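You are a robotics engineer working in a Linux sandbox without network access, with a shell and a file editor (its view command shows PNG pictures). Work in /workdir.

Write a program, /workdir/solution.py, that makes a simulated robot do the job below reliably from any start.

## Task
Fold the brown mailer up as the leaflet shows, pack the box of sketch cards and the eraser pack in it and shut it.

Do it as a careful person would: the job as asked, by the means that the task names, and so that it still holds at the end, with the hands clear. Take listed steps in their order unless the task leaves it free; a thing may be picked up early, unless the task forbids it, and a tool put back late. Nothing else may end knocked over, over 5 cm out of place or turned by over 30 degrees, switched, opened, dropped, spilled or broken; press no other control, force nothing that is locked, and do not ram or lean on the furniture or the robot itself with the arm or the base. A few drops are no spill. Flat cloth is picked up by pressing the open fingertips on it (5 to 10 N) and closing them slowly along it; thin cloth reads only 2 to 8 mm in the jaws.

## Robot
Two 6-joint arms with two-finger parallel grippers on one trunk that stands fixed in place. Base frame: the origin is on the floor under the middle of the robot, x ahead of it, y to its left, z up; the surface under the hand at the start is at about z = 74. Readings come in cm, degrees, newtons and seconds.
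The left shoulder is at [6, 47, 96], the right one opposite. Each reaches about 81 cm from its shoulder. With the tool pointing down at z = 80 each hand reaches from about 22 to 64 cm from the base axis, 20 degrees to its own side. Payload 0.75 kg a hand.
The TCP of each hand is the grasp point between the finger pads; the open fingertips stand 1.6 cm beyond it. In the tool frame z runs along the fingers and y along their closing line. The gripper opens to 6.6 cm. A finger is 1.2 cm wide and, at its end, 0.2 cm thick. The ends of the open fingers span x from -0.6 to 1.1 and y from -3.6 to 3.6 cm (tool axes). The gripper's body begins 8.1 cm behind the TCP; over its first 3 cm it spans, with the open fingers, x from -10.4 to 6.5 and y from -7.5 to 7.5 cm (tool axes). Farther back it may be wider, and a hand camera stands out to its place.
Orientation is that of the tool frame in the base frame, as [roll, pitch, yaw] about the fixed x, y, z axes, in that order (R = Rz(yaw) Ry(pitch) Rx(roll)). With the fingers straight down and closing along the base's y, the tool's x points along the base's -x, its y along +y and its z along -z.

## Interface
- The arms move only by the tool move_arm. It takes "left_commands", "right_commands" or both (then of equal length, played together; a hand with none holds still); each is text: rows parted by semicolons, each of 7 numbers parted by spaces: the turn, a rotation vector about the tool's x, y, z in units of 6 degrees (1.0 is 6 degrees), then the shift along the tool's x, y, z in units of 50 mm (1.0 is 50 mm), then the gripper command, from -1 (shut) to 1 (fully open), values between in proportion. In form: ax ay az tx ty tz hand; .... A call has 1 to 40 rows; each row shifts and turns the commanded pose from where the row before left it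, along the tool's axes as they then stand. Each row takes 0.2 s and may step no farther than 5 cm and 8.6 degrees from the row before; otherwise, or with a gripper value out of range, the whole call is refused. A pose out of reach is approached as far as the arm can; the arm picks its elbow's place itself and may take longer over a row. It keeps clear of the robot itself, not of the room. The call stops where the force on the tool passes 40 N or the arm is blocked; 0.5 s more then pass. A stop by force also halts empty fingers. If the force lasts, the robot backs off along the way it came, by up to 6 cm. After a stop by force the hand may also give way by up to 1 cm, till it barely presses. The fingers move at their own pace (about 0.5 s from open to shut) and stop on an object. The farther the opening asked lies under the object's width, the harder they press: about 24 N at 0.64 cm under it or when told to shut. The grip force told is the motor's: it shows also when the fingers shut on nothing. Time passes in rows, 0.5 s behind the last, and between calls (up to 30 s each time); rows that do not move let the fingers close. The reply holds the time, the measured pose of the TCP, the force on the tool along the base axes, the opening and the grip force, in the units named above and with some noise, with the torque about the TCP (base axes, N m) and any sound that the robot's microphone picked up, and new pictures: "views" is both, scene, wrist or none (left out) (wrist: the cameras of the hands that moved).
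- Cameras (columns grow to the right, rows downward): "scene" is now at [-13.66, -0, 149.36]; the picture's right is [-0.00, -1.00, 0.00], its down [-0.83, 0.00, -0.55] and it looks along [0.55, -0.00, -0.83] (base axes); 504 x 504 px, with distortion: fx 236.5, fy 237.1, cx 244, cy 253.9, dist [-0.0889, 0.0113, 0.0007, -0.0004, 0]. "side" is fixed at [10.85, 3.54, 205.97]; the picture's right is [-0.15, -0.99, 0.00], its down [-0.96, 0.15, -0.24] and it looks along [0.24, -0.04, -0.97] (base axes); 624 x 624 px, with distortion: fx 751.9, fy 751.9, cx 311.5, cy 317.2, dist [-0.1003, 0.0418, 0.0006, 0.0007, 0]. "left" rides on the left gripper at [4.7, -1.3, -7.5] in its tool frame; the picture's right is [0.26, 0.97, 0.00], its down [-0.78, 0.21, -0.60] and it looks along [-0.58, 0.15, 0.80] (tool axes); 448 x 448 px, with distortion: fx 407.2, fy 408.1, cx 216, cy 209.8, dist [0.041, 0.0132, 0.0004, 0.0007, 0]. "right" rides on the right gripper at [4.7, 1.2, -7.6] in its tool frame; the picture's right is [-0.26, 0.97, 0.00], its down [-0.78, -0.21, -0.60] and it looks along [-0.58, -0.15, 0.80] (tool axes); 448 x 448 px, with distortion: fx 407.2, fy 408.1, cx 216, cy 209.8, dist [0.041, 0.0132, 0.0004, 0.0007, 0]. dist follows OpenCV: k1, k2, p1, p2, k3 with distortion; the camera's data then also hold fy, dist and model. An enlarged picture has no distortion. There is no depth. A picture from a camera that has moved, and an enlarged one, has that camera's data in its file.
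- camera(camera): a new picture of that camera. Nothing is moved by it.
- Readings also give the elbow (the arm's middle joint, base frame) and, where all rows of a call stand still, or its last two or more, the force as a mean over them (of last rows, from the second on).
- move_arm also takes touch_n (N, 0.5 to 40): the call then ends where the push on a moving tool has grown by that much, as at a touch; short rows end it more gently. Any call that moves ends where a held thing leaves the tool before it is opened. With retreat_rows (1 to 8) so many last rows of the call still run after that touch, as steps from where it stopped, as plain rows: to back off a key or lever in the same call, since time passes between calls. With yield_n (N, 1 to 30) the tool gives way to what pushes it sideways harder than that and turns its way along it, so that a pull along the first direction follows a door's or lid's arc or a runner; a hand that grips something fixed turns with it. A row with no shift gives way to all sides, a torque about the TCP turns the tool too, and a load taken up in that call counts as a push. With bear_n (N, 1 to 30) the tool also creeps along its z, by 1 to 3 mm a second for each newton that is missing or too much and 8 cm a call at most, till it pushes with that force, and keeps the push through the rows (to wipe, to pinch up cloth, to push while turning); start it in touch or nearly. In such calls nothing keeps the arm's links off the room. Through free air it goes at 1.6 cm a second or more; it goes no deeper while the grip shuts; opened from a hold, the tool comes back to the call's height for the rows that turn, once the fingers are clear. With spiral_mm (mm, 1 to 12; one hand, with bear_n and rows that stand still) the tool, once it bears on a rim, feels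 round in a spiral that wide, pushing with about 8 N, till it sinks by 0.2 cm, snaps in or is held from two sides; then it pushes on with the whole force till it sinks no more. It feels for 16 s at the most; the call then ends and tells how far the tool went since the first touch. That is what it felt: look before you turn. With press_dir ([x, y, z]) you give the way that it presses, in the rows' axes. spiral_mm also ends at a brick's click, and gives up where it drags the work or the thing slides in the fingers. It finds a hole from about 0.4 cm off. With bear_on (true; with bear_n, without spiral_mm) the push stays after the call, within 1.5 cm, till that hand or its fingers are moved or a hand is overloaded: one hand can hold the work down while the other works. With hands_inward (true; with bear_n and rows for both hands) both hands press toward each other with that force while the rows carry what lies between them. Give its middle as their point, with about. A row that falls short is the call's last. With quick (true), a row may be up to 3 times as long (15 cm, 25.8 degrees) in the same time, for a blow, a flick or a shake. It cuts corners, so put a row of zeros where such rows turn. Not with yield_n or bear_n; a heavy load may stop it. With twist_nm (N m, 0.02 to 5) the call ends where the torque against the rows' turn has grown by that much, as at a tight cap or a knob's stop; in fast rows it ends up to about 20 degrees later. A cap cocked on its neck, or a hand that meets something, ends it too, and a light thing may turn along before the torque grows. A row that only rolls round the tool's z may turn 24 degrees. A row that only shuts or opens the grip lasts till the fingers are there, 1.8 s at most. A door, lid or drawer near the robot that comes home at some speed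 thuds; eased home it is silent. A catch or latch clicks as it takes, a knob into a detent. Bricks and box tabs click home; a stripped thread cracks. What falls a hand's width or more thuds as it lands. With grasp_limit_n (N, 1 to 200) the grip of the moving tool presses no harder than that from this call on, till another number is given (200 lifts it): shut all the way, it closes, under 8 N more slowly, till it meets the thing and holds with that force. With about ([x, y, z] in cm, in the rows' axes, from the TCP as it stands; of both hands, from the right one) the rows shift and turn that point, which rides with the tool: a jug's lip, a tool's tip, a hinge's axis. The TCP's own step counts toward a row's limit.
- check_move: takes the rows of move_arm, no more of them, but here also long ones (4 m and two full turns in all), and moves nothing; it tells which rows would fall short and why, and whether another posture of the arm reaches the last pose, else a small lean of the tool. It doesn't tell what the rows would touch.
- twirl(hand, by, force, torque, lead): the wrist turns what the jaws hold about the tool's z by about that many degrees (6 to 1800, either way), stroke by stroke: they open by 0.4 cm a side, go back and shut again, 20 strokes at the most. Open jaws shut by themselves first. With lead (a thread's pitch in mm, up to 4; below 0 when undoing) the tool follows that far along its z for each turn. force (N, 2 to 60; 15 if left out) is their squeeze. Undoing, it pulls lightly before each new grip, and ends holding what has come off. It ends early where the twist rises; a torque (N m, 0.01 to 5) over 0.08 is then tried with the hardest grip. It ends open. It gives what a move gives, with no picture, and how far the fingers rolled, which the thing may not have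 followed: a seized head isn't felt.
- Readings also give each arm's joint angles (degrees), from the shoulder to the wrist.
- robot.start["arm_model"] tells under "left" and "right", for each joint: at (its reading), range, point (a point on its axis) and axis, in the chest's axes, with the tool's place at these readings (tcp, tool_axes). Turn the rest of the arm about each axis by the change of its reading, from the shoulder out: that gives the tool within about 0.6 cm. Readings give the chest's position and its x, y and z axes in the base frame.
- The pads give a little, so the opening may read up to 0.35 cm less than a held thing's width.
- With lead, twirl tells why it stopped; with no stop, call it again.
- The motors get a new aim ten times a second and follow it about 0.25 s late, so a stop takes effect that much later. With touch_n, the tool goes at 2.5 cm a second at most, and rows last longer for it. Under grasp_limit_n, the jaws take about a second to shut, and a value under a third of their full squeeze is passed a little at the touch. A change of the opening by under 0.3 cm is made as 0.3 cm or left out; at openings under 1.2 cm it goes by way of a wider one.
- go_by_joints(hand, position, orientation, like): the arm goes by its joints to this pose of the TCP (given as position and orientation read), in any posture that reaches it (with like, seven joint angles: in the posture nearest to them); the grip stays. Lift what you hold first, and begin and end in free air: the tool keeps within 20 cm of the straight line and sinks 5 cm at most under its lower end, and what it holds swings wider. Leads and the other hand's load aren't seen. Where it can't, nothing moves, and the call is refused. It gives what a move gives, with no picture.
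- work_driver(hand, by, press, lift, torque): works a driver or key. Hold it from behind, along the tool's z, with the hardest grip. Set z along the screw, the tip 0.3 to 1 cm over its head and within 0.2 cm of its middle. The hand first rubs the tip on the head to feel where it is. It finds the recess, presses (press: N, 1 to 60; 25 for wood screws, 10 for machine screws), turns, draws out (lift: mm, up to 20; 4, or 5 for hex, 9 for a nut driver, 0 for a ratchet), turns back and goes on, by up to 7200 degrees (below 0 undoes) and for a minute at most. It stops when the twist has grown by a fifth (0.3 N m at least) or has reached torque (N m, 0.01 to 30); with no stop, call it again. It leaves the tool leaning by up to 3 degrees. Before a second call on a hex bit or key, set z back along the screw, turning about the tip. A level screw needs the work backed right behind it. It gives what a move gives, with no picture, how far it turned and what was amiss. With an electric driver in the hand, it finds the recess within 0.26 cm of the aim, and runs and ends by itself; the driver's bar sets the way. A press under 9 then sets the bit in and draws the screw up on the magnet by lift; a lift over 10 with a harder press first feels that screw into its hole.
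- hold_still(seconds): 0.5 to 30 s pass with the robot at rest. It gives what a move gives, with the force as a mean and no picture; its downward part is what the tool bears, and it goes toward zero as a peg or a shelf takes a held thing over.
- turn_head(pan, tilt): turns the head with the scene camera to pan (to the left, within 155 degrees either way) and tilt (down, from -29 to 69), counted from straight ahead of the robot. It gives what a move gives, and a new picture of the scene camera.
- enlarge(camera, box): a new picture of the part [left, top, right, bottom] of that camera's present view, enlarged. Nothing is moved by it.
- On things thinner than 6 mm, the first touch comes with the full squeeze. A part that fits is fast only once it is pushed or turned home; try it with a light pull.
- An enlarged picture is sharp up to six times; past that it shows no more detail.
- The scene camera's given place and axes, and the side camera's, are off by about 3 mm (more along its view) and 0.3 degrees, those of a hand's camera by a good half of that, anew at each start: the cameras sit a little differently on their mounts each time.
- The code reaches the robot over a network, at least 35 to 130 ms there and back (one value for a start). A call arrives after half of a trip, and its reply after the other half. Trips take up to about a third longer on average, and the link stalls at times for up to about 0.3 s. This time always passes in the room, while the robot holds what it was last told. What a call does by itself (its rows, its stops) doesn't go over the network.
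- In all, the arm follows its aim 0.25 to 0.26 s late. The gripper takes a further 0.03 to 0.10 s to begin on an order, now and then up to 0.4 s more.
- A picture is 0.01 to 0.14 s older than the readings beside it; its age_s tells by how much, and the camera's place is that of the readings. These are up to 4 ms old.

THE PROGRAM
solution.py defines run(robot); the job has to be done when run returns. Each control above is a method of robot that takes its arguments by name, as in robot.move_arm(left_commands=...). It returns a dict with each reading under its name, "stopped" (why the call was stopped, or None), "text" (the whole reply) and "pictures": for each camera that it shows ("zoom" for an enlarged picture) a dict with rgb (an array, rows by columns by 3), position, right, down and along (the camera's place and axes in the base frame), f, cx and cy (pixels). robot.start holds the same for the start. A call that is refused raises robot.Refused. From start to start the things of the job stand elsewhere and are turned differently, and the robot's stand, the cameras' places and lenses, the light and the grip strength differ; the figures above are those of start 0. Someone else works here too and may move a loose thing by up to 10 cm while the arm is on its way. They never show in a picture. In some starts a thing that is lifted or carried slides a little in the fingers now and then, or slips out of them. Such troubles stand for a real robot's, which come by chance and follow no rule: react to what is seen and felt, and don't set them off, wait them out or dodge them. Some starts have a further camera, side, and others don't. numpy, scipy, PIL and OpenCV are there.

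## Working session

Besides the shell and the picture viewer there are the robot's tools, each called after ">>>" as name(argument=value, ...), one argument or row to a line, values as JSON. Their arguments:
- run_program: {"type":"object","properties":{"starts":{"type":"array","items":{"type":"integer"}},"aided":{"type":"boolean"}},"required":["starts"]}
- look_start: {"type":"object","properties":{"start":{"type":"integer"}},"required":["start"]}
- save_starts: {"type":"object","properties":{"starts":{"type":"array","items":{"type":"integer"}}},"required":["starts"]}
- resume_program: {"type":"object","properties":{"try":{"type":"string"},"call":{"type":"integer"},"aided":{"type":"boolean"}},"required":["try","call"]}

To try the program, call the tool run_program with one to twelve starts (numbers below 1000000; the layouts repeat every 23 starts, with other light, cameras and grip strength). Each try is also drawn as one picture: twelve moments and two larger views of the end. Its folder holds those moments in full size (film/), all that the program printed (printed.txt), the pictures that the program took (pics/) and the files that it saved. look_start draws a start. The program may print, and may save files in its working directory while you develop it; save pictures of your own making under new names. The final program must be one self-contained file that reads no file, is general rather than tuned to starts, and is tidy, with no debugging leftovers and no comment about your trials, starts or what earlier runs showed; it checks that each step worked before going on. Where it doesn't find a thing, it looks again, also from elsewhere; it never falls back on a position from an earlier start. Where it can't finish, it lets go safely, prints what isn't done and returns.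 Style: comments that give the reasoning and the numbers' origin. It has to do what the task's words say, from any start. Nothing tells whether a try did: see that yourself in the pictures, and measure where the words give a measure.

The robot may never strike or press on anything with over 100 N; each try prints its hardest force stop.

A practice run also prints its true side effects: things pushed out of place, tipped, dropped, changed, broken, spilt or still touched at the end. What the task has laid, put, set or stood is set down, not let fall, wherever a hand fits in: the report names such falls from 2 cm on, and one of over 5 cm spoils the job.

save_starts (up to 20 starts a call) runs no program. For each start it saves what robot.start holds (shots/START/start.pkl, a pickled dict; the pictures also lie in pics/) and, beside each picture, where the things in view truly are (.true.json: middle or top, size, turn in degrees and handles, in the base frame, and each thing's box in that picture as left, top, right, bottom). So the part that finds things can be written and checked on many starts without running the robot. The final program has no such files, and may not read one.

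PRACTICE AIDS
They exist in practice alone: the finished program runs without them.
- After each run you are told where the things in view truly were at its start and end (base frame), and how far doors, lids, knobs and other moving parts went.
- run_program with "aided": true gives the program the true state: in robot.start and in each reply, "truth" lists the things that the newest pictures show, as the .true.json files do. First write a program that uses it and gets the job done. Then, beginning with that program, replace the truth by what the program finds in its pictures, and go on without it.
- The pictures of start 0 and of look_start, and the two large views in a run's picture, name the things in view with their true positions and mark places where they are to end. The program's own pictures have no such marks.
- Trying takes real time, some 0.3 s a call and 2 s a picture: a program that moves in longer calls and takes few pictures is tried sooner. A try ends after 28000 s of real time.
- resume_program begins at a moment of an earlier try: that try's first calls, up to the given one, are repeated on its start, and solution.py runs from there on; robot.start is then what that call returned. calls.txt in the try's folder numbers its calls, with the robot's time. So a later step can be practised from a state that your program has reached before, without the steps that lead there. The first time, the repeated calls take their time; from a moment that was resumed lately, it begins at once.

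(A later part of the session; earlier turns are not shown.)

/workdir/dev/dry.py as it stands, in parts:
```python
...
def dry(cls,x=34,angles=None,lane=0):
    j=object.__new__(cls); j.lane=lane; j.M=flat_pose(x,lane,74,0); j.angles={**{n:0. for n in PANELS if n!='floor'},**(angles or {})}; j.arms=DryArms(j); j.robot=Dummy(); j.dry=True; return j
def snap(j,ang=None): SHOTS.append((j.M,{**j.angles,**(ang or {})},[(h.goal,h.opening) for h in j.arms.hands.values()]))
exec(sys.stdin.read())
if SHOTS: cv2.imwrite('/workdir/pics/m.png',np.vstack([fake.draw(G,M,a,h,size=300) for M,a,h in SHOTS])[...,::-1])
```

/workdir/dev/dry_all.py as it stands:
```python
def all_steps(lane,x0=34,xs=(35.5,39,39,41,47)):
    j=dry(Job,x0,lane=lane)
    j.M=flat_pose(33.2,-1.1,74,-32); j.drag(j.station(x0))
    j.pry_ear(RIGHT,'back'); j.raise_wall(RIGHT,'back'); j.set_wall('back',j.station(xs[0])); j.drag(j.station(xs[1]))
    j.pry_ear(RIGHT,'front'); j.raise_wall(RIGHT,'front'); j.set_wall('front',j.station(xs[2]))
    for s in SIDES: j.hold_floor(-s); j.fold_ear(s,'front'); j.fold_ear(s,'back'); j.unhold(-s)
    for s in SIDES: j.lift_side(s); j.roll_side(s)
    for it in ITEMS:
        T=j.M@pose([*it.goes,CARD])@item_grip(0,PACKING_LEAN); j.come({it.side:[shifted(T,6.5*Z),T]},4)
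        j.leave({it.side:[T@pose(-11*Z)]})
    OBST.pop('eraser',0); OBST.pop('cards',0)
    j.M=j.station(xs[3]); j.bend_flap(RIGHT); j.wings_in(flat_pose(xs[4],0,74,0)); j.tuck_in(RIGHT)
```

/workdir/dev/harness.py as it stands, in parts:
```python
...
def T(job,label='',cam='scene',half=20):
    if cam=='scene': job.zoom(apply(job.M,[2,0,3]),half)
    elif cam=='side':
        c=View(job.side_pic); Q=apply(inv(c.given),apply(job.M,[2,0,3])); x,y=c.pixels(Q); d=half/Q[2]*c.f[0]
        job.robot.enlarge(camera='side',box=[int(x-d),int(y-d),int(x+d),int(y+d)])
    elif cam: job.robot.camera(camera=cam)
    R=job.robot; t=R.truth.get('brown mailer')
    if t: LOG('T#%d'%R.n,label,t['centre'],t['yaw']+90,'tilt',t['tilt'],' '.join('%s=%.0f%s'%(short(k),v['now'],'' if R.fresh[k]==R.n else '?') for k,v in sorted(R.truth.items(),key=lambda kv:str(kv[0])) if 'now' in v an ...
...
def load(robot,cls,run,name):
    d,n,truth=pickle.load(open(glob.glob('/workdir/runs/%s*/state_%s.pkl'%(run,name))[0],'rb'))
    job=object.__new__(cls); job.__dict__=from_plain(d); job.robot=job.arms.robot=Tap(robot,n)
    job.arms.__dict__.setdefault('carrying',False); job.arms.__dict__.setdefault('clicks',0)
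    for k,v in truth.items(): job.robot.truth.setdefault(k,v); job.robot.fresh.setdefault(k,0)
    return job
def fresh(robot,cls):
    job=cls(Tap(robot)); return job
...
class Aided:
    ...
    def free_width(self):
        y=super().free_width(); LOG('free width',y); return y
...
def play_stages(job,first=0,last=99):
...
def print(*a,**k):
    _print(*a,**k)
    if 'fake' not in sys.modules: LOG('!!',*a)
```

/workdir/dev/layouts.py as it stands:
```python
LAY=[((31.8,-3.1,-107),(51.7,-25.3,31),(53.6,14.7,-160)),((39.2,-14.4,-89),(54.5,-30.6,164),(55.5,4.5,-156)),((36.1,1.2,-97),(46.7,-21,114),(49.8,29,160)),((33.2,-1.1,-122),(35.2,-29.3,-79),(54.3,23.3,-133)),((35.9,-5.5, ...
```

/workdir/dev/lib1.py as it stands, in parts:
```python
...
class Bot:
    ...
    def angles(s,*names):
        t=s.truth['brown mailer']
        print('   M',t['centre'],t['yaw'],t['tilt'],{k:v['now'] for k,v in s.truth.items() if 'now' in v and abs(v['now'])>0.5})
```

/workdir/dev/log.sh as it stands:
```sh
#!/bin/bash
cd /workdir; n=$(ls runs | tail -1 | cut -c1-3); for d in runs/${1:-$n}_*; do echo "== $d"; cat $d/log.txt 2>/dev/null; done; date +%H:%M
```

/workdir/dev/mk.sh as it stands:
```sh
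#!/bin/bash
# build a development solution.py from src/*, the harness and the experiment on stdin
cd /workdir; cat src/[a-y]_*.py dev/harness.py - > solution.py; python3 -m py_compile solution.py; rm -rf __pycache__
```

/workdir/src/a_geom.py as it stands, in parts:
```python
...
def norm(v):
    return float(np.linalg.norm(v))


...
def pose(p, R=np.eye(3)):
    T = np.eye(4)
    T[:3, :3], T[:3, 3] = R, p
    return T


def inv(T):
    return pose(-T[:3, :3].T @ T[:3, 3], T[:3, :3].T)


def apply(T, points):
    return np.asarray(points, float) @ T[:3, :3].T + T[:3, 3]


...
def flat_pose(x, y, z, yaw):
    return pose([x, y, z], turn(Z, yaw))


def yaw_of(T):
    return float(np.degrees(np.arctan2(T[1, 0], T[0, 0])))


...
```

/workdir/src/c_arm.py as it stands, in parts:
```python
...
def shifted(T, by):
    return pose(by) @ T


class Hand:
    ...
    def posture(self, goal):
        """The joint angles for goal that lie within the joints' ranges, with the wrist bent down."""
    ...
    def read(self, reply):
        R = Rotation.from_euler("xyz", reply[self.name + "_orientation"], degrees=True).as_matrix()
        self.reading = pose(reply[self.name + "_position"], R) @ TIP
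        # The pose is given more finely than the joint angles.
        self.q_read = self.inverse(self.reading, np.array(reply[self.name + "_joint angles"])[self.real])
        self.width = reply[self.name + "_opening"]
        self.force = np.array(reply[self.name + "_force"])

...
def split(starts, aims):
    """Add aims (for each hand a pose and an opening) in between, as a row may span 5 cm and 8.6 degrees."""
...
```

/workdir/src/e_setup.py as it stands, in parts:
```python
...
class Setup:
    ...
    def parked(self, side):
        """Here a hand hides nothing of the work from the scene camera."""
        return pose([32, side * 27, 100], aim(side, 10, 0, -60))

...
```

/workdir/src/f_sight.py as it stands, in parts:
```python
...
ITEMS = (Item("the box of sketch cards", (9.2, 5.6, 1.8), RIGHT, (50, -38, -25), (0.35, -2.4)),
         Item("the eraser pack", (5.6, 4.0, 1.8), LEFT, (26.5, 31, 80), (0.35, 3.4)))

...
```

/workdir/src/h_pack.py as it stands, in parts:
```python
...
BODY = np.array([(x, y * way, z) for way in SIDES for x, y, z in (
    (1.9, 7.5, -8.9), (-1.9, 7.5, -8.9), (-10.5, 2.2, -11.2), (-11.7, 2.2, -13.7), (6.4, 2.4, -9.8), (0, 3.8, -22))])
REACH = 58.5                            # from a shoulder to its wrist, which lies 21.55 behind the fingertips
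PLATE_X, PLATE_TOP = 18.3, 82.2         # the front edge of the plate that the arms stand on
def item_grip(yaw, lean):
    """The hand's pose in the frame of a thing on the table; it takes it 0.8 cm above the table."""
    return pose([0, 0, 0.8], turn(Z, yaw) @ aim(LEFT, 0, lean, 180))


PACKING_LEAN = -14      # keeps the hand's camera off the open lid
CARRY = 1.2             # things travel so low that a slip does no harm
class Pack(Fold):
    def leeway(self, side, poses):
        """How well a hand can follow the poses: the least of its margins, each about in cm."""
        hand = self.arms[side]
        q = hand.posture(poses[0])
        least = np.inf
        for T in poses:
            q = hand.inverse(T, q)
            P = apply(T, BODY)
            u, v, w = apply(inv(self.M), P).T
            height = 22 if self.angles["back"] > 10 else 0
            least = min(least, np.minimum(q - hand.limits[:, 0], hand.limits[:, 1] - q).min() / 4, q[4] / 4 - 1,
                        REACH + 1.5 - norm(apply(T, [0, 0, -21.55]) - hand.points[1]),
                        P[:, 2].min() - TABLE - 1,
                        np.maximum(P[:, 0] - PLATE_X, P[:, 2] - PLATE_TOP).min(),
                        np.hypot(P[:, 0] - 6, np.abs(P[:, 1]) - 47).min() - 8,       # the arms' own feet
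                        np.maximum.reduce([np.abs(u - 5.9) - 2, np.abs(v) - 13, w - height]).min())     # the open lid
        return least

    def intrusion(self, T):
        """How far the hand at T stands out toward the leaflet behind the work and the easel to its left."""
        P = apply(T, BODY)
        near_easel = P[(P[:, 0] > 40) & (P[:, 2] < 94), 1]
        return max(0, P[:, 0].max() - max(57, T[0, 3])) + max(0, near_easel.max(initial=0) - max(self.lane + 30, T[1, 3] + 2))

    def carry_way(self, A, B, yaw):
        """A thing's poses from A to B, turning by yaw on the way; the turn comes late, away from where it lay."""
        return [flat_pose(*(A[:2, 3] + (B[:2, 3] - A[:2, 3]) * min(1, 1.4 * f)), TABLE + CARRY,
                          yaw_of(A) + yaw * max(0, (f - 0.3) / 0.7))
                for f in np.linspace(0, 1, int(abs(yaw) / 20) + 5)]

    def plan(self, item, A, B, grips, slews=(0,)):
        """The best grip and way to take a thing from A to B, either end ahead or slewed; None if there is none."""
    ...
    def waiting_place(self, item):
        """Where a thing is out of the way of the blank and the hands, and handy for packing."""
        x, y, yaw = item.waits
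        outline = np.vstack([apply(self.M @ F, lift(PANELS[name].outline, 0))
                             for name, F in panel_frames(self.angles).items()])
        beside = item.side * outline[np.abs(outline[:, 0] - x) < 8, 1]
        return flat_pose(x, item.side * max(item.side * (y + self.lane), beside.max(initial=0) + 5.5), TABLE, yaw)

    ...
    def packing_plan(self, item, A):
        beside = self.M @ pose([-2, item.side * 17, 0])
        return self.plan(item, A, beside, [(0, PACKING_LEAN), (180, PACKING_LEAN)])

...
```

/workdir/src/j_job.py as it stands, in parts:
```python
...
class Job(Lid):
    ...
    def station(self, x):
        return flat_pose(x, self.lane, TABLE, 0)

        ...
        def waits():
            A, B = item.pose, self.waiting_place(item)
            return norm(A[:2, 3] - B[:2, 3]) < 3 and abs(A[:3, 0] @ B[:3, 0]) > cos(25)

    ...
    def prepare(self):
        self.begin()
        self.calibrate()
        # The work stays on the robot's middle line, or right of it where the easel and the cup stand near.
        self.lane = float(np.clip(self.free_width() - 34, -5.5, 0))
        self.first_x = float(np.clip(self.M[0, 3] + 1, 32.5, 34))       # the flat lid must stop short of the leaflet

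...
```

```bash
cd /workdir && dev/log.sh | grep -v "^  #" | cut -c1-220; dev/log.sh | tail -60 | grep "^  #" | cut -c1-200 | tail -32
```

```text
== runs/053_start0
==== stage 0
D [0.04 0.06 0.  ] -0.4492592508332062 M [31.81 -3.32 74.  ] -17.169303028064995 true [ 31.8   -3.13 -16.72]
offsets [ 0.1   0.12 -0.31  0.9  -0.48  2.76]
offsets [-0.84 -0.02  0.19  1.18  0.4  -2.99]
free width 28.5
saved s0 call 21 t 41.2
==== stage 1
find the box of sketch cards [ 51.54 -25.64  74.  ] 31 tilt 0 fresh True
T#32 look [31.8, -3.1, 74.1] -17.0 tilt 0 
find the box of sketch cards [ 50.11 -43.23  74.  ] -25 tilt 0 fresh True
saved s1 call 34 t 60.6
==== stage 2
find the eraser pack [53.76 14.34 74.  ] -160 tilt 0 fresh True
T#45 look [31.8, -3.1, 74.1] -17.0 tilt 0 
find the eraser pack [26.54 25.35 74.  ] 80 tilt 0 fresh True
saved s2 call 47 t 80.2
==== stage 3
T#56 look [32.8, -4.7, 74.2] -3.0 tilt 0 
T#79 look [33.0, -4.8, 74.1] -5.0 tilt 0 BEr=3 FEr=1 Our=1 back=75?
T#88 look [33.3, -5.1, 74.2] -2.0 tilt 0 BEr=3 FEr=1 back=75?
T#99 look [35.3, -5.2, 74.1] 1.0 tilt 0 BEr=-16 BEl=-19? FEr=1 back=92?
saved s3 call 101 t 231.8
==== stage 4
T#109 look [38.8, -5.3, 74.1] 1.0 tilt 0 BEr=-16 BEl=-19? FEr=1 back=92?
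T#132 look [38.7, -5.6, 74.1] 2.0 tilt 0 BEr=-16 BEl=-19? FEr=3 back=89? front=75?
T#146 look [39.5, -5.2, 74.1] 1.0 tilt 0 BEr=-16 BEl=-19? FEr=-17 FEl=-18? back=89? front=92?
saved s4 call 148 t 367.9
==== stage 5
T#166 look [39.7, -5.2, 74.1] 0.0 tilt 0 BEr=-16 BEl=-5? FEr=-17 FEl=92? back=90? front=85?
T#179 look [39.8, -5.0, 74.1] 0.0 tilt 0 BEr=-16 BEl=92? FEr=-17 FEl=92? back=87? front=85? lid=1?
saved s5 call 181 t 445.5
==== stage 6
T#200 look [40.1, -5.3, 74.1] 0.0 tilt 0 BEr=92 BEl=92? FEr=95 FEl=92? back=86? front=85? lid=1
saved s6 call 200 t 505.3
==== stage 7
T#213 look [40.0, -5.1, 74.1] 0.0 tilt 0 BEr=92 BEl=92? FEr=95 FEl=92? Inl=1 Our=1 Oul=38? Rml=1? back=86? front=90? lid=1?
   keys ['stopped', 'text', 't', "left joints allow a turn about the tool's z of", 'chest position', 'chest axes', 'head pan, tilt', 'heard', 'truth', 'pictures']
   >> heard: click, click
T#232 look [40.2, -5.0, 74.1] -1.0 tilt 0 BEr=92 BEl=90? FEr=95 FEl=90? Inl=100? Our=1 Oul=90? Rml=80? back=88? front=90? lid=1
saved s7 call 235 t 574.6
==== stage 8
T#248 look [40.2, -4.8, 74.1] -1.0 tilt 0 BEr=92 BEl=90? FEr=95 FEl=90? Inr=1 Inl=100? Our=37 Oul=90? Rmr=1 Rml=80? back=88? front=90? lid=1
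   keys ['stopped', 'text', 't', "right joints allow a turn about the tool's z of", 'chest position', 'chest axes', 'head pan, tilt', 'heard', 'truth', 'pictures']
   >> heard: click, click
T#265 look [40.4, -5.0, 74.1] -1.0 tilt 0 BEr=90 BEl=90? FEr=90 FEl=90? Inr=99 Inl=100? Our=90 Oul=90? Rmr=80 Rml=80? back=89? front=90?
saved s8 call 265 t 646.5
==== stage 9
find the box of sketch cards [ 50.11 -43.23  74.  ] -25 tilt 0 fresh True
T#277 look [40.4, -5.0, 74.1] -1.0 tilt 0 BEr=90 BEl=90? FEr=90 FEl=90? Inr=99 Inl=100? Our=90 Oul=90? Rmr=80 Rml=80? back=89? front=90?
find the box of sketch cards [40.88 -7.86 74.3 ] -1 tilt 0 fresh True
saved s9 call 279 t 669.4
==== stage 10
find the eraser pack [26.54 25.35 74.  ] 80 tilt 0 fresh True
T#290 look [40.4, -5.0, 74.1] -1.0 tilt 0 BEr=90 BEl=90? FEr=90 FEl=90? Inr=99 Inl=100? Our=90 Oul=90? Rmr=80 Rml=80? back=89? front=90?
find the eraser pack [26.54 25.45 74.  ] 81 tilt 0 fresh True
T#301 look [40.4, -5.0, 74.1] -1.0 tilt 0 BEr=90 BEl=90? FEr=90 FEl=90? Inr=99 Inl=100? Our=90 Oul=90? Rmr=80 Rml=80? back=89? front=90?
find the eraser pack [26.34 25.56 74.  ] 80 tilt 0 fresh True
T#312 look [40.4, -5.0, 74.1] -1.0 tilt 0 BEr=90 BEl=90? FEr=90 FEl=90? Inr=99 Inl=100? Our=90 Oul=90? Rmr=80 Rml=80? back=89? front=90?
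find the eraser pack [26.44 25.35 74.  ] 80 tilt 0 fresh True
T#323 look [40.4, -5.0, 74.1] -1.0 tilt 0 BEr=90 BEl=90? FEr=90 FEl=90? Inr=99 Inl=100? Our=90 Oul=90? Rmr=80 Rml=80? back=89? front=90?
find the eraser pack [26.55 25.65 74.  ] 81 tilt 0 fresh True
!! packing the eraser pack: the eraser pack was not gripped
T#335 look [40.4, -5.0, 74.1] -1.0 tilt 0 BEr=90 BEl=90? FEr=90 FEl=90? Inr=99 Inl=100? Our=90 Oul=90? Rmr=80 Rml=80? back=89? front=90?
find the eraser pack [22.91 20.58 74.  ] 83 tilt 0 fresh True
T#346 look [40.4, -5.0, 74.1] -1.0 tilt 0 BEr=90 BEl=90? FEr=90 FEl=90? Inr=99 Inl=100? Our=90 Oul=90? Rmr=80 Rml=80? back=89? front=90?
find the eraser pack [26.34 25.56 74.  ] 80 tilt 0 fresh True
T#357 look [40.4, -5.0, 74.1] -1.0 tilt 0 BEr=90 BEl=90? FEr=90 FEl=90? Inr=99 Inl=100? Our=90 Oul=90? Rmr=80 Rml=80? back=89? front=90?
find the eraser pack [26.84 25.25 74.  ] 80 tilt 0 fresh True
!! NOT DONE: packing the eraser pack
NOT DONE: packing the eraser pack
06:57
  #308 put:1133<set_aside | l -14.7 30.2 1.0 lag 0.0 0.1 -0.2 F -2 0 8 o5.46
  #309 put:1135<set_aside | l -14.7 30.2 0.8 lag 0.0 0.1 -0.0 F -1 0 2 o6.59
  #310 leave:607<put | l -9.3 31.9 25.6 lag -0.0 0.1 0.4 F -1 1 -2 o6.59
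  #315 come:613<pick | l -15.0 30.1 3.9 lag 0.2 0.1 -0.1 F 0 -1 2 o6.59
  #316 pick:1118<set_aside | l -14.9 30.1 0.8 lag 0.1 0.1 0.0 F -0 -0 3 o6.59
  #317 pick:1121<set_aside | l -14.8 30.3 0.7 lag 0.1 -0.0 0.1 F 1 -0 1 o5.46
  #318 set_aside:1154<pack_item | l -14.7 30.4 2.1 lag -0.0 0.0 -0.1 F 1 -2 -3 o5.46
  #319 put:1133<set_aside | l -14.7 30.5 0.8 lag 0.0 -0.2 0.0 F 0 -0 1 o5.46
  #320 put:1135<set_aside | l -14.8 30.6 0.7 lag 0.1 -0.2 0.1 F -1 -1 0 o6.59
  #321 leave:607<put | l -9.2 31.9 25.7 lag -0.0 0.1 0.3 F -2 1 -2 o6.59
  #326 come:613<pick | l -14.6 30.5 3.8 lag -0.1 0.0 -0.0 F 0 -1 1 o6.59
  #327 pick:1118<set_aside | l -14.7 30.5 0.8 lag 0.0 0.0 0.0 F 0 -0 2 o6.59
  #328 pick:1121<set_aside | l -14.8 30.5 0.7 lag 0.1 0.0 0.1 F -0 -0 1 o0.00
  #329 withdraw:653<pack_item | l -14.8 30.6 0.7 lag 0.0 -0.1 0.0 F 2 -1 0 o1.00
  #330 withdraw:653<pack_item | l -14.8 30.3 6.9 lag -0.0 0.2 -0.1 F -0 -1 -2 o1.00
  #331 withdraw:653<pack_item | l -14.9 30.3 20.0 lag 0.1 0.2 -0.0 F -1 0 -3 o1.00
  #332 leave:607<withdraw | l -9.3 32.0 25.7 lag 0.0 0.1 0.3 F -2 3 -1 o1.00
  #333 park:603<withdraw | l -9.3 32.1 26.1 lag 0.0 -0.1 -0.1 F 1 -2 -0 o1.00 | r -7.8 -22.2 25.9 lag 0.0 0.2 0.1 F -0 -0 -0 o6.22
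  #338 come:613<pick | l -18.2 25.4 3.7 lag 0.0 -0.0 0.1 F 0 -0 2 o6.60
  #339 pick:1118<set_aside | l -18.2 25.4 0.9 lag 0.0 -0.1 -0.1 F 1 -0 2 o6.60
  #340 pick:1121<set_aside | l -18.3 25.4 0.8 lag 0.1 -0.1 -0.0 F 1 -0 4 o5.46
  #341 set_aside:1154<pack_item | l -14.8 30.4 2.2 lag 0.1 -0.0 -0.2 F -1 1 -2 o5.46
  #342 put:1133<set_aside | l -14.9 30.4 0.9 lag 0.2 -0.1 -0.1 F -2 1 3 o5.46
  #343 put:1135<set_aside | l -14.9 30.4 0.8 lag 0.2 -0.0 -0.0 F -2 2 1 o6.59
  #344 leave:607<put | l -9.3 31.9 26.0 lag -0.0 0.1 -0.0 F -0 -1 -2 o6.59
  #349 come:613<pick | l -15.1 30.5 4.0 lag 0.2 -0.1 -0.2 F 1 -1 2 o6.59
  #350 pick:1118<set_aside | l -14.9 30.4 0.8 lag 0.0 0.1 -0.0 F 1 -0 3 o6.59
  #351 pick:1121<set_aside | l -15.0 30.5 0.8 lag 0.1 -0.0 0.0 F -0 0 4 o5.47
  #352 set_aside:1154<pack_item | l -14.7 30.2 2.2 lag -0.0 0.2 -0.2 F -2 1 1 o5.47
  #353 put:1133<set_aside | l -14.6 30.2 0.9 lag -0.1 0.1 -0.1 F -1 -1 1 o5.47
  #354 put:1135<set_aside | l -14.6 30.2 0.8 lag -0.2 0.1 -0.0 F 1 -2 0 o6.59
  #355 leave:607<put | l -9.2 32.0 26.0 lag -0.1 0.0 0.0 F -3 1 -2 o6.59
```

```bash
cd /workdir && python3 dev/dry.py <<'EOF'
j=dry(Job,40,{'back':90},lane=-5)
def parts(side,T):
    hand=j.arms[side]; q=hand.posture(T); P=apply(T,BODY); u,v,w=apply(inv(j.M),P).T
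    return np.array([np.minimum(q-hand.limits[:,0],hand.limits[:,1]-q).min()/4,q[4]/4-1,REACH+1.5-norm(apply(T,[0,0,-21.55])-hand.points[1]),P[:,2].min()-75,np.maximum(P[:,0]-PLATE_X,P[:,2]-PLATE_TOP).min(),np.hypot(P[:,0]-6,np.abs(P[:,1])-47).min()-8,np.maximum.reduce([np.abs(u-5.9)-2,np.abs(v)-13,w-22]).min()]),q.astype(int)
g=item_grip(0,PACKING_LEAN)
A=flat_pose(26.5,25.4,74,80)
for W in j.carry_way(A,j.M@pose([-2,17,0]),-80): print(W[:2,3],int(yaw_of(W)),*parts(1,W@g))
EOF
grep "^  #" runs/053*/log.txt | sed -n '1,400p' | awk '{ $1=$1 } 1' | grep -E "pry_ear|raise_wall" | head -24 | cut -c1-170
```

```text
[26.5 25.4] 80 [12.12 10.18 26.86  9.18  1.98 16.39 12.16] [ 54  21 124 -14  44 -34]
[28.51 23.05] 80 [11.23 11.02 23.77  9.18  2.13 19.45  9.82] [ 53  25 117 -13  48 -36]
[30.52 20.71] 80 [10.29 11.92 20.69  9.18  4.14 22.52  7.47] [ 53  28 109 -13  51 -37]
[32.54 18.37] 71 [ 9.51 12.35 18.22  9.18  5.86 24.83  5.53] [ 53  31 103 -14  53 -45]
[34.55 16.02] 57 [ 8.87 12.3  16.28  9.18  6.44 27.01  3.69] [ 54  34  98 -16  53 -58]
[36.56 13.68] 42 [ 8.26 12.12 14.46  9.18  6.01 29.72  2.46] [ 54  36  93 -17  52 -71]
[38. 12.] 28 [ 7.95 11.55 13.55  9.18  5.77 31.24  2.58] [ 54  38  91 -18  50 -85]
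[38. 12.] 14 [ 8.43 10.21 14.81  9.18  4.94 30.93  2.62] [ 53  36  95 -18  44 -99]
[38. 12.] 0 [ 8.84  8.94 15.93  9.18  5.03 29.1   2.06] [  52   34   98  -17   39 -114]
#58 hold:635<pry_ear | l 8.4 6.0 0.6 lag -0.1 -0.0 -0.3 F -3 3 24 o3.05
#59 come:613<pry_ear | r 8.0 -12.8 1.5 lag 0.0 -0.2 -0.1 F 1 1 2 o4.24
#60 pry_ear:836<stand_wall | r 8.0 -12.3 0.4 lag -0.0 -0.1 -0.0 F -2 -7 4 o4.36
#61 pry_ear:839<stand_wall | r 8.0 -11.5 2.4 lag -0.0 0.1 0.3 F -3 -8 2 o4.32
#62 pry_ear:841<stand_wall | r 8.1 -12.3 3.1 lag -0.1 0.0 0.2 F 5 5 -2 o4.24
#63 leave:607<pry_ear | r 0.7 -22.1 26.0 lag -0.0 -0.0 -0.0 F 3 4 2 o4.24
#66 hold:635<raise_wall | l -1.0 -0.1 0.6 lag -0.0 0.1 -0.3 F -1 3 23 o6.60
#67 come:613<raise_wall | r 7.8 -14.3 2.3 lag -0.2 -0.1 0.1 F -3 -2 3 o3.54
#68 raise_wall:874<stand_wall | r 8.9 -11.0 2.3 lag -0.2 0.6 0.3 F -4 -5 -0 o0.49
#69 raise_wall:882<stand_wall | r 7.9 -11.2 2.9 lag -0.3 0.7 0.5 F 7 -3 -7 o0.52
#70 raise_wall:882<stand_wall | r 5.8 -11.8 3.1 lag 0.0 0.5 0.5 F 6 -1 -8 o0.20
#71 raise_wall:887<stand_wall | r 5.8 -11.9 3.1 lag -0.0 0.0 0.0 F 2 4 3 o0.20
#73 raise_wall:889<stand_wall | r 4.4 -11.8 2.9 lag 0.1 0.1 0.0 F 1 1 -2 o0.20
#75 raise_wall:891<stand_wall | r 6.2 -11.8 3.1 lag 0.0 0.0 0.0 F -2 -0 4 o0.20
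#76 raise_wall:892<stand_wall | r 6.4 -11.9 3.2 lag -0.2 0.1 -0.0 F -1 -0 0 o3.50
#77 leave:607<raise_wall | r 0.6 -22.1 26.2 lag -0.0 0.0 -0.2 F 0 1 -3 o3.50
#111 hold:635<pry_ear | l -8.3 6.0 0.5 lag 0.0 -0.0 -0.3 F -4 7 24 o3.05
#112 come:613<pry_ear | r -8.1 -12.8 1.6 lag 0.1 -0.1 -0.2 F 1 2 2 o4.18
#113 pry_ear:836<stand_wall | r -8.0 -12.6 0.4 lag -0.0 0.2 -0.0 F -4 -11 7 o4.33
#114 pry_ear:839<stand_wall | r -8.0 -11.8 2.4 lag -0.0 0.4 0.3 F -3 -11 4 o4.32
#115 pry_ear:841<stand_wall | r -7.7 -12.2 3.1 lag -0.3 -0.0 0.2 F 2 4 -3 o4.18
#116 leave:607<pry_ear | r -6.7 -21.6 26.0 lag -0.2 0.1 0.0 F -1 1 -3 o4.18
#119 hold:635<raise_wall | l -1.2 1.0 0.4 lag 0.2 -0.0 -0.1 F -4 9 24 o6.56
#120 come:613<raise_wall | r -7.5 -14.5 2.5 lag -0.2 0.0 -0.1 F -1 -1 3 o3.67
```

```bash
cd /workdir && sed -i 's/LEFT, (26.5, 31, 80)/LEFT, (27.5, 33, 80)/' src/f_sight.py && sed -i 's/np.maximum(P\[:, 0\] - PLATE_X, P\[:, 2\] - PLATE_TOP).min(),/np.maximum(P[:, 0] - PLATE_X, P[:, 2] - PLATE_TOP).min() + 0.8,/' src/h_pack.py && python3 dev/dry.py <<'EOF'
exec(open('/workdir/dev/layouts.py').read())
for n,(m,*its) in enumerate(LAY):
  for lane in (0,-5.5):
    j=dry(Job,33,lane=lane); j.M=flat_pose(m[0],m[1],74,m[2]+90); print(n,lane,end=' ')
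    for item,a in zip(ITEMS,its):
        A=flat_pose(a[0],a[1],74,a[2])
        grips = [(yaw, lean) for yaw in range(0, 360, 90 if item.size[0] < 6 else 180) for lean in (0, -15, 15, -30, 30, 42)]
        B=j.waiting_place(item); p=j.plan(item,A,B,grips,(0,45,-45,90))
        if p is None: print(n,item.name,'NONE'); continue
        g,way=p; T=A@g
        print('|',item.name[4:9],'%.0f'%((yaw_of(way[-1])-item.waits[2]+90)%180-90),'intr %.1f'%max(j.intrusion(W@g) for W in way),'mg %.1f'%j.leeway(item.side,[W@g for W in way]),end=' ')
        M0=j.M; j.M=j.station(39.5); j.angles['back']=90
        p2=j.packing_plan(item,shifted(way[-1],-CARRY*Z)); print('pack',None if p2 is None else '%.1f'%j.leeway(item.side,[W@p2[0] for W in p2[1]]),end=' '); j.M=M0; j.angles['back']=0
    print()
EOF
dev/mk.sh <<'EOF'
class J(Aided,Job): pass
def run(robot): play_stages(fresh(robot,J))
EOF
```

```text
0 0 | box o 0 intr 2.5 mg 5.9 pack 2.1 | erase 0 intr 0.8 mg 2.7 pack 2.1 
0 -5.5 | box o 0 intr 2.5 mg 5.5 pack 2.1 | erase 0 intr 2.2 mg 2.7 pack 2.1 
1 0 | box o 0 intr 0.0 mg 4.1 pack 2.1 | erase 0 intr 11.8 mg 3.3 pack 2.1 
1 -5.5 | box o 0 intr 1.7 mg 6.1 pack 2.1 | erase 0 intr 5.9 mg 2.6 pack 2.1 
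2 0 | box o 0 intr 0.0 mg 7.4 pack 2.1 | erase 0 intr 0.0 mg 5.4 pack 2.1 
2 -5.5 | box o 0 intr 0.0 mg 6.2 pack 2.1 | erase 0 intr 0.0 mg 5.4 pack 2.1 
3 0 | box o 0 intr 0.0 mg 7.9 pack 2.1 | erase 0 intr 4.5 mg 3.5 pack 2.1 
3 -5.5 | box o 0 intr 0.0 mg 6.2 pack 2.1 | erase 0 intr 8.6 mg 3.5 pack 2.1 
4 0 | box o 0 intr 0.2 mg 7.4 pack 2.1 | erase 0 intr 9.0 mg 2.1 pack 2.1 
4 -5.5 | box o 0 intr 0.2 mg 5.7 pack 2.1 | erase 0 intr 11.4 mg 2.1 pack 2.1 
5 0 | box o 0 intr 0.8 mg 6.9 pack 2.1 | erase 0 intr 12.5 mg 2.0 pack 2.1 
5 -5.5 | box o 0 intr 0.8 mg 6.3 pack 2.1 | erase 0 intr 12.5 mg 2.0 pack 2.1 
6 0 | box o 0 intr 0.0 mg 7.5 pack 2.1 | erase 0 intr 0.0 mg 3.5 pack 2.1 
6 -5.5 | box o 0 intr 0.0 mg 6.2 pack 2.1 | erase 0 intr 0.0 mg 3.5 pack 2.1 
7 0 | box o 0 intr 0.0 mg 7.9 pack 2.1 | erase 0 intr 1.0 mg 5.4 pack 2.1 
7 -5.5 | box o 0 intr 0.0 mg 6.2 pack 2.1 | erase 0 intr 1.0 mg 5.4 pack 2.1 
8 0 | box o 0 intr 0.3 mg 7.9 pack 2.1 | erase 0 intr 1.2 mg 3.5 pack 2.1 
8 -5.5 | box o 0 intr 0.3 mg 6.2 pack 2.1 | erase 0 intr 4.4 mg 4.4 pack 2.1 
9 0 | box o 0 intr 1.2 mg 7.6 pack 2.1 | erase 0 intr 3.8 mg 3.5 pack 2.1 
9 -5.5 | box o 0 intr 1.2 mg 6.2 pack 2.1 | erase 0 intr 6.8 mg 3.5 pack 2.1 
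10 0 | box o 0 intr 0.0 mg 7.9 pack 2.1 | erase 0 intr 4.2 mg 3.5 pack 2.1 
10 -5.5 | box o 0 intr 0.0 mg 6.2 pack 2.1 | erase 0 intr 8.8 mg 3.5 pack 2.1 
11 0 | box o 0 intr 0.0 mg 5.2 pack 2.1 | erase 0 intr 3.8 mg 5.4 pack 2.1 
11 -5.5 | box o 0 intr 0.0 mg 3.9 pack 2.1 | erase 0 intr 3.8 mg 5.4 pack 2.1 
```

```bash
cd /workdir && cat > dev/show.py <<'EOF'
#!/usr/bin/env python3
"""show.py run cols size idx:view ... -> pics/m.png from data.pkl"""
import sys,glob,pickle,cv2,numpy as np
ims=[]; cols=int(sys.argv[1]); size=int(sys.argv[2]); D={}
for a in sys.argv[3:]:
    run,k,v=a.split(':')
    if run not in D: D[run]=pickle.load(open(glob.glob('/workdir/runs/%s*/data.pkl'%run)[0],'rb'))
    d=D[run][int(k)] if k[0]!='#' else min(D[run],key=lambda d:abs(d['n']-int(k[1:])))
    im=cv2.imdecode(d['views'][int(v)]['png'],1); im=cv2.resize(im,(size,size),interpolation=cv2.INTER_AREA if size<len(im) else cv2.INTER_CUBIC)
    im=(255*(im/255)**.75).astype(np.uint8); cv2.putText(im,a+' #%d'%d['n'],(3,14),0,.5,(255,255,0),1); ims.append(im)
while len(ims)%cols: ims.append(0*ims[0])
cv2.imwrite('/workdir/pics/m.png',np.vstack([np.hstack(ims[k:k+cols]) for k in range(0,len(ims),cols)])[...,::-1])
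EOF
chmod +x dev/show.py; dev/show.py 3 500 053:0:0 053:#88:0 053:#279:0 053:#79:1 053:#200:1 053:#277:1
```

```text
(no output)
```

View /workdir/pics/m.png

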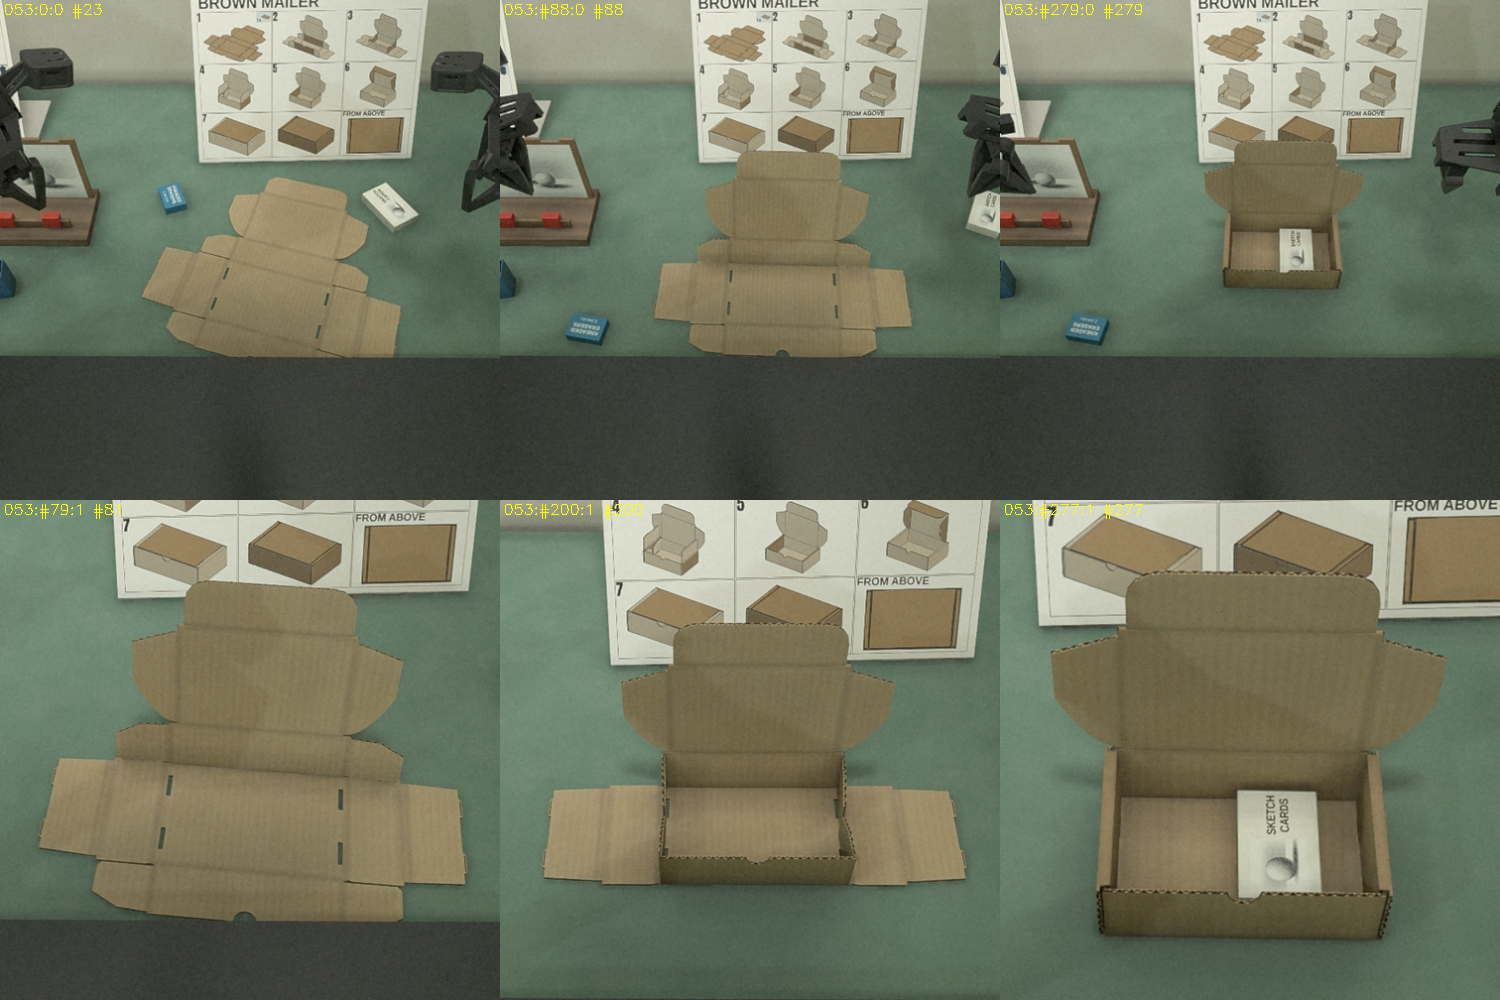

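```bash
cd /workdir && sed -i 's/return pose(\[32, side \* 27, 100\], aim(side, 10, 0, -60))/return pose([32, side * 27, 104], aim(side, 10, 0, -60))/' src/e_setup.py && python3 - <<'EOF'
p='src/j_job.py'; s=open(p).read()
s=s.replace("self.lane = float(np.clip(self.free_width() - 34, -5.5, 0))","self.width = self.free_width()\n        self.lane = float(np.clip(self.width - 34, -5.5, 0))")
open(p,'w').write(s)
p='src/h_pack.py'; s=open(p).read()
s=s.replace("max(self.lane + 30, T[1, 3] + 2))","(self.width - 2))").replace("P[(P[:, 0] > 40) & (P[:, 2] < 94), 1]","P[(P[:, 0] > 47) & (P[:, 0] < 61) & (P[:, 2] < 92), 1]")
s=s.replace("max(0, P[:, 0].max() - max(57, T[0, 3]))","max(0, P[:, 0].max() - max(62, T[0, 3] + 4))")
open(p,'w').write(s)
p='dev/dry.py'; s=open(p).read()
s=s.replace("j.lane=lane;","j.lane=lane; j.width=lane+34;")
open(p,'w').write(s)
EOF
python3 dev/dry.py <<'EOF'
exec(open('/workdir/dev/dry_all.py').read())
ONLY+=['reach','limit','pitch','jump','plate','HH']
all_steps(-3,xs=(35.5,39.5,39.5,39.5,48))
exec(open('/workdir/dev/layouts.py').read())
for n,((m,*its),ye) in enumerate(zip(LAY,(28.5,27,40,35,25,39,38,38,37,29,39,40))):
    j=dry(Job,33,lane=float(np.clip(ye-34,-5.5,0))); j.width=ye; j.M=flat_pose(m[0],m[1],74,m[2]+90); print(n,end=' ')
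    for item,a in zip(ITEMS,its):
        A=flat_pose(a[0],a[1],74,a[2])
        grips = [(yaw, lean) for yaw in range(0, 360, 90 if item.size[0] < 6 else 180) for lean in (0, -15, 15, -30, 30, 42)]
        B=j.waiting_place(item); g,way=j.plan(item,A,B,grips,(0,45,-45,90))
        print('|',item.name[4:9],'%.0f'%((yaw_of(way[-1])-item.waits[2]+90)%180-90),'lean %.0f'%np.degrees(np.arccos(-g[2,2])),'intr %.1f'%max(j.intrusion(W@g) for W in way),'mg %.1f'%j.leeway(item.side,[W@g for W in way]),end=' ')
    print()
EOF
dev/mk.sh <<'EOF'
class J(Aided,Job): pass
def run(robot): play_stages(fresh(robot,J))
EOF
```

```text
roll_side:1022<all_steps [10] HH/rail/cam=0.6@9
roll_side:1022<all_steps [5] HH/rail/cam=0.7@0
roll_side:1025<all_steps [2] HH/rail/cam=1.4@0
roll_side:1028<all_steps [2] HH/rail/cam=1.4@0
roll_side:1029<all_steps [6] HH/rail/cam=1.7@0
roll_side:1033<all_steps [8] HH/rail/cam=0.9@6
roll_side:1034<all_steps [3] HH/rail/cam=1.9@0
roll_side:1035<all_steps [2] HH/rail/cam=1.9@0
leave:607<roll_side [12] HH/rail/cam=2.1@0
roll_side:1022<all_steps [10] HH/cam/rail=0.9@9
roll_side:1022<all_steps [5] HH/cam/rail=0.9@0
roll_side:1025<all_steps [2] HH/cam/rail=1.7@0
roll_side:1028<all_steps [2] HH/cam/rail=1.7@0
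roll_side:1029<all_steps [6] HH/cam/rail=2.1@0
roll_side:1033<all_steps [8] HH/cam/rail=1.3@6
roll_side:1034<all_steps [3] HH/cam/rail=2.2@0
roll_side:1035<all_steps [2] HH/cam/rail=2.2@0
leave:607<roll_side [11] HH/cam/rail=2.4@0
wings_in:1232<all_steps [20] HH/rail/rail=2.0@19
wings_in:1236<all_steps [19] HH/rail/rail=1.7@16
wings_in:1238<all_steps [1] HH/rail/rail=1.7@0
wings_in:1239<all_steps [2] HH/rail/rail=1.7@0
leave:607<wings_in [11] l:plate/wrist=-0.2@0 r:plate/wrist=-0.2@0 HH/rail/rail=1.9@0
come:613<tuck_in [38] r:reach=0.9@35
0 | box o 0 lean 0 intr 0.9 mg 6.4 | erase 0 lean 15 intr 0.0 mg 3.8 
1 | box o 0 lean 0 intr 0.0 mg 5.4 | erase 0 lean 30 intr 0.0 mg 3.3 
2 | box o 0 lean 0 intr 0.0 mg 7.4 | erase 0 lean 0 intr 0.0 mg 3.5 
3 | box o 0 lean 0 intr 0.0 mg 7.9 | erase 0 lean 0 intr 0.0 mg 3.5 
4 | box o 0 lean 0 intr 0.0 mg 5.7 | erase 0 lean 42 intr 7.1 mg 2.1 
5 | box o 0 lean 0 intr 0.0 mg 6.5 | erase 0 lean 0 intr 3.7 mg 2.0 
6 | box o 0 lean 0 intr 0.0 mg 7.5 | erase 0 lean 0 intr 0.0 mg 3.5 
7 | box o 0 lean 0 intr 0.0 mg 8.5 | erase 0 lean 30 intr 0.0 mg 5.4 
8 | box o 0 lean 0 intr 0.0 mg 8.6 | erase 0 lean 0 intr 0.0 mg 3.5 
9 | box o 0 lean 0 intr 0.0 mg 7.6 | erase 0 lean 0 intr 1.2 mg 3.9 
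10 | box o 0 lean 0 intr 0.0 mg 7.9 | erase 0 lean 0 intr 0.0 mg 3.5 
11 | box o 0 lean 0 intr 0.0 mg 3.8 | erase 0 lean 0 intr 1.3 mg 4.6 
```

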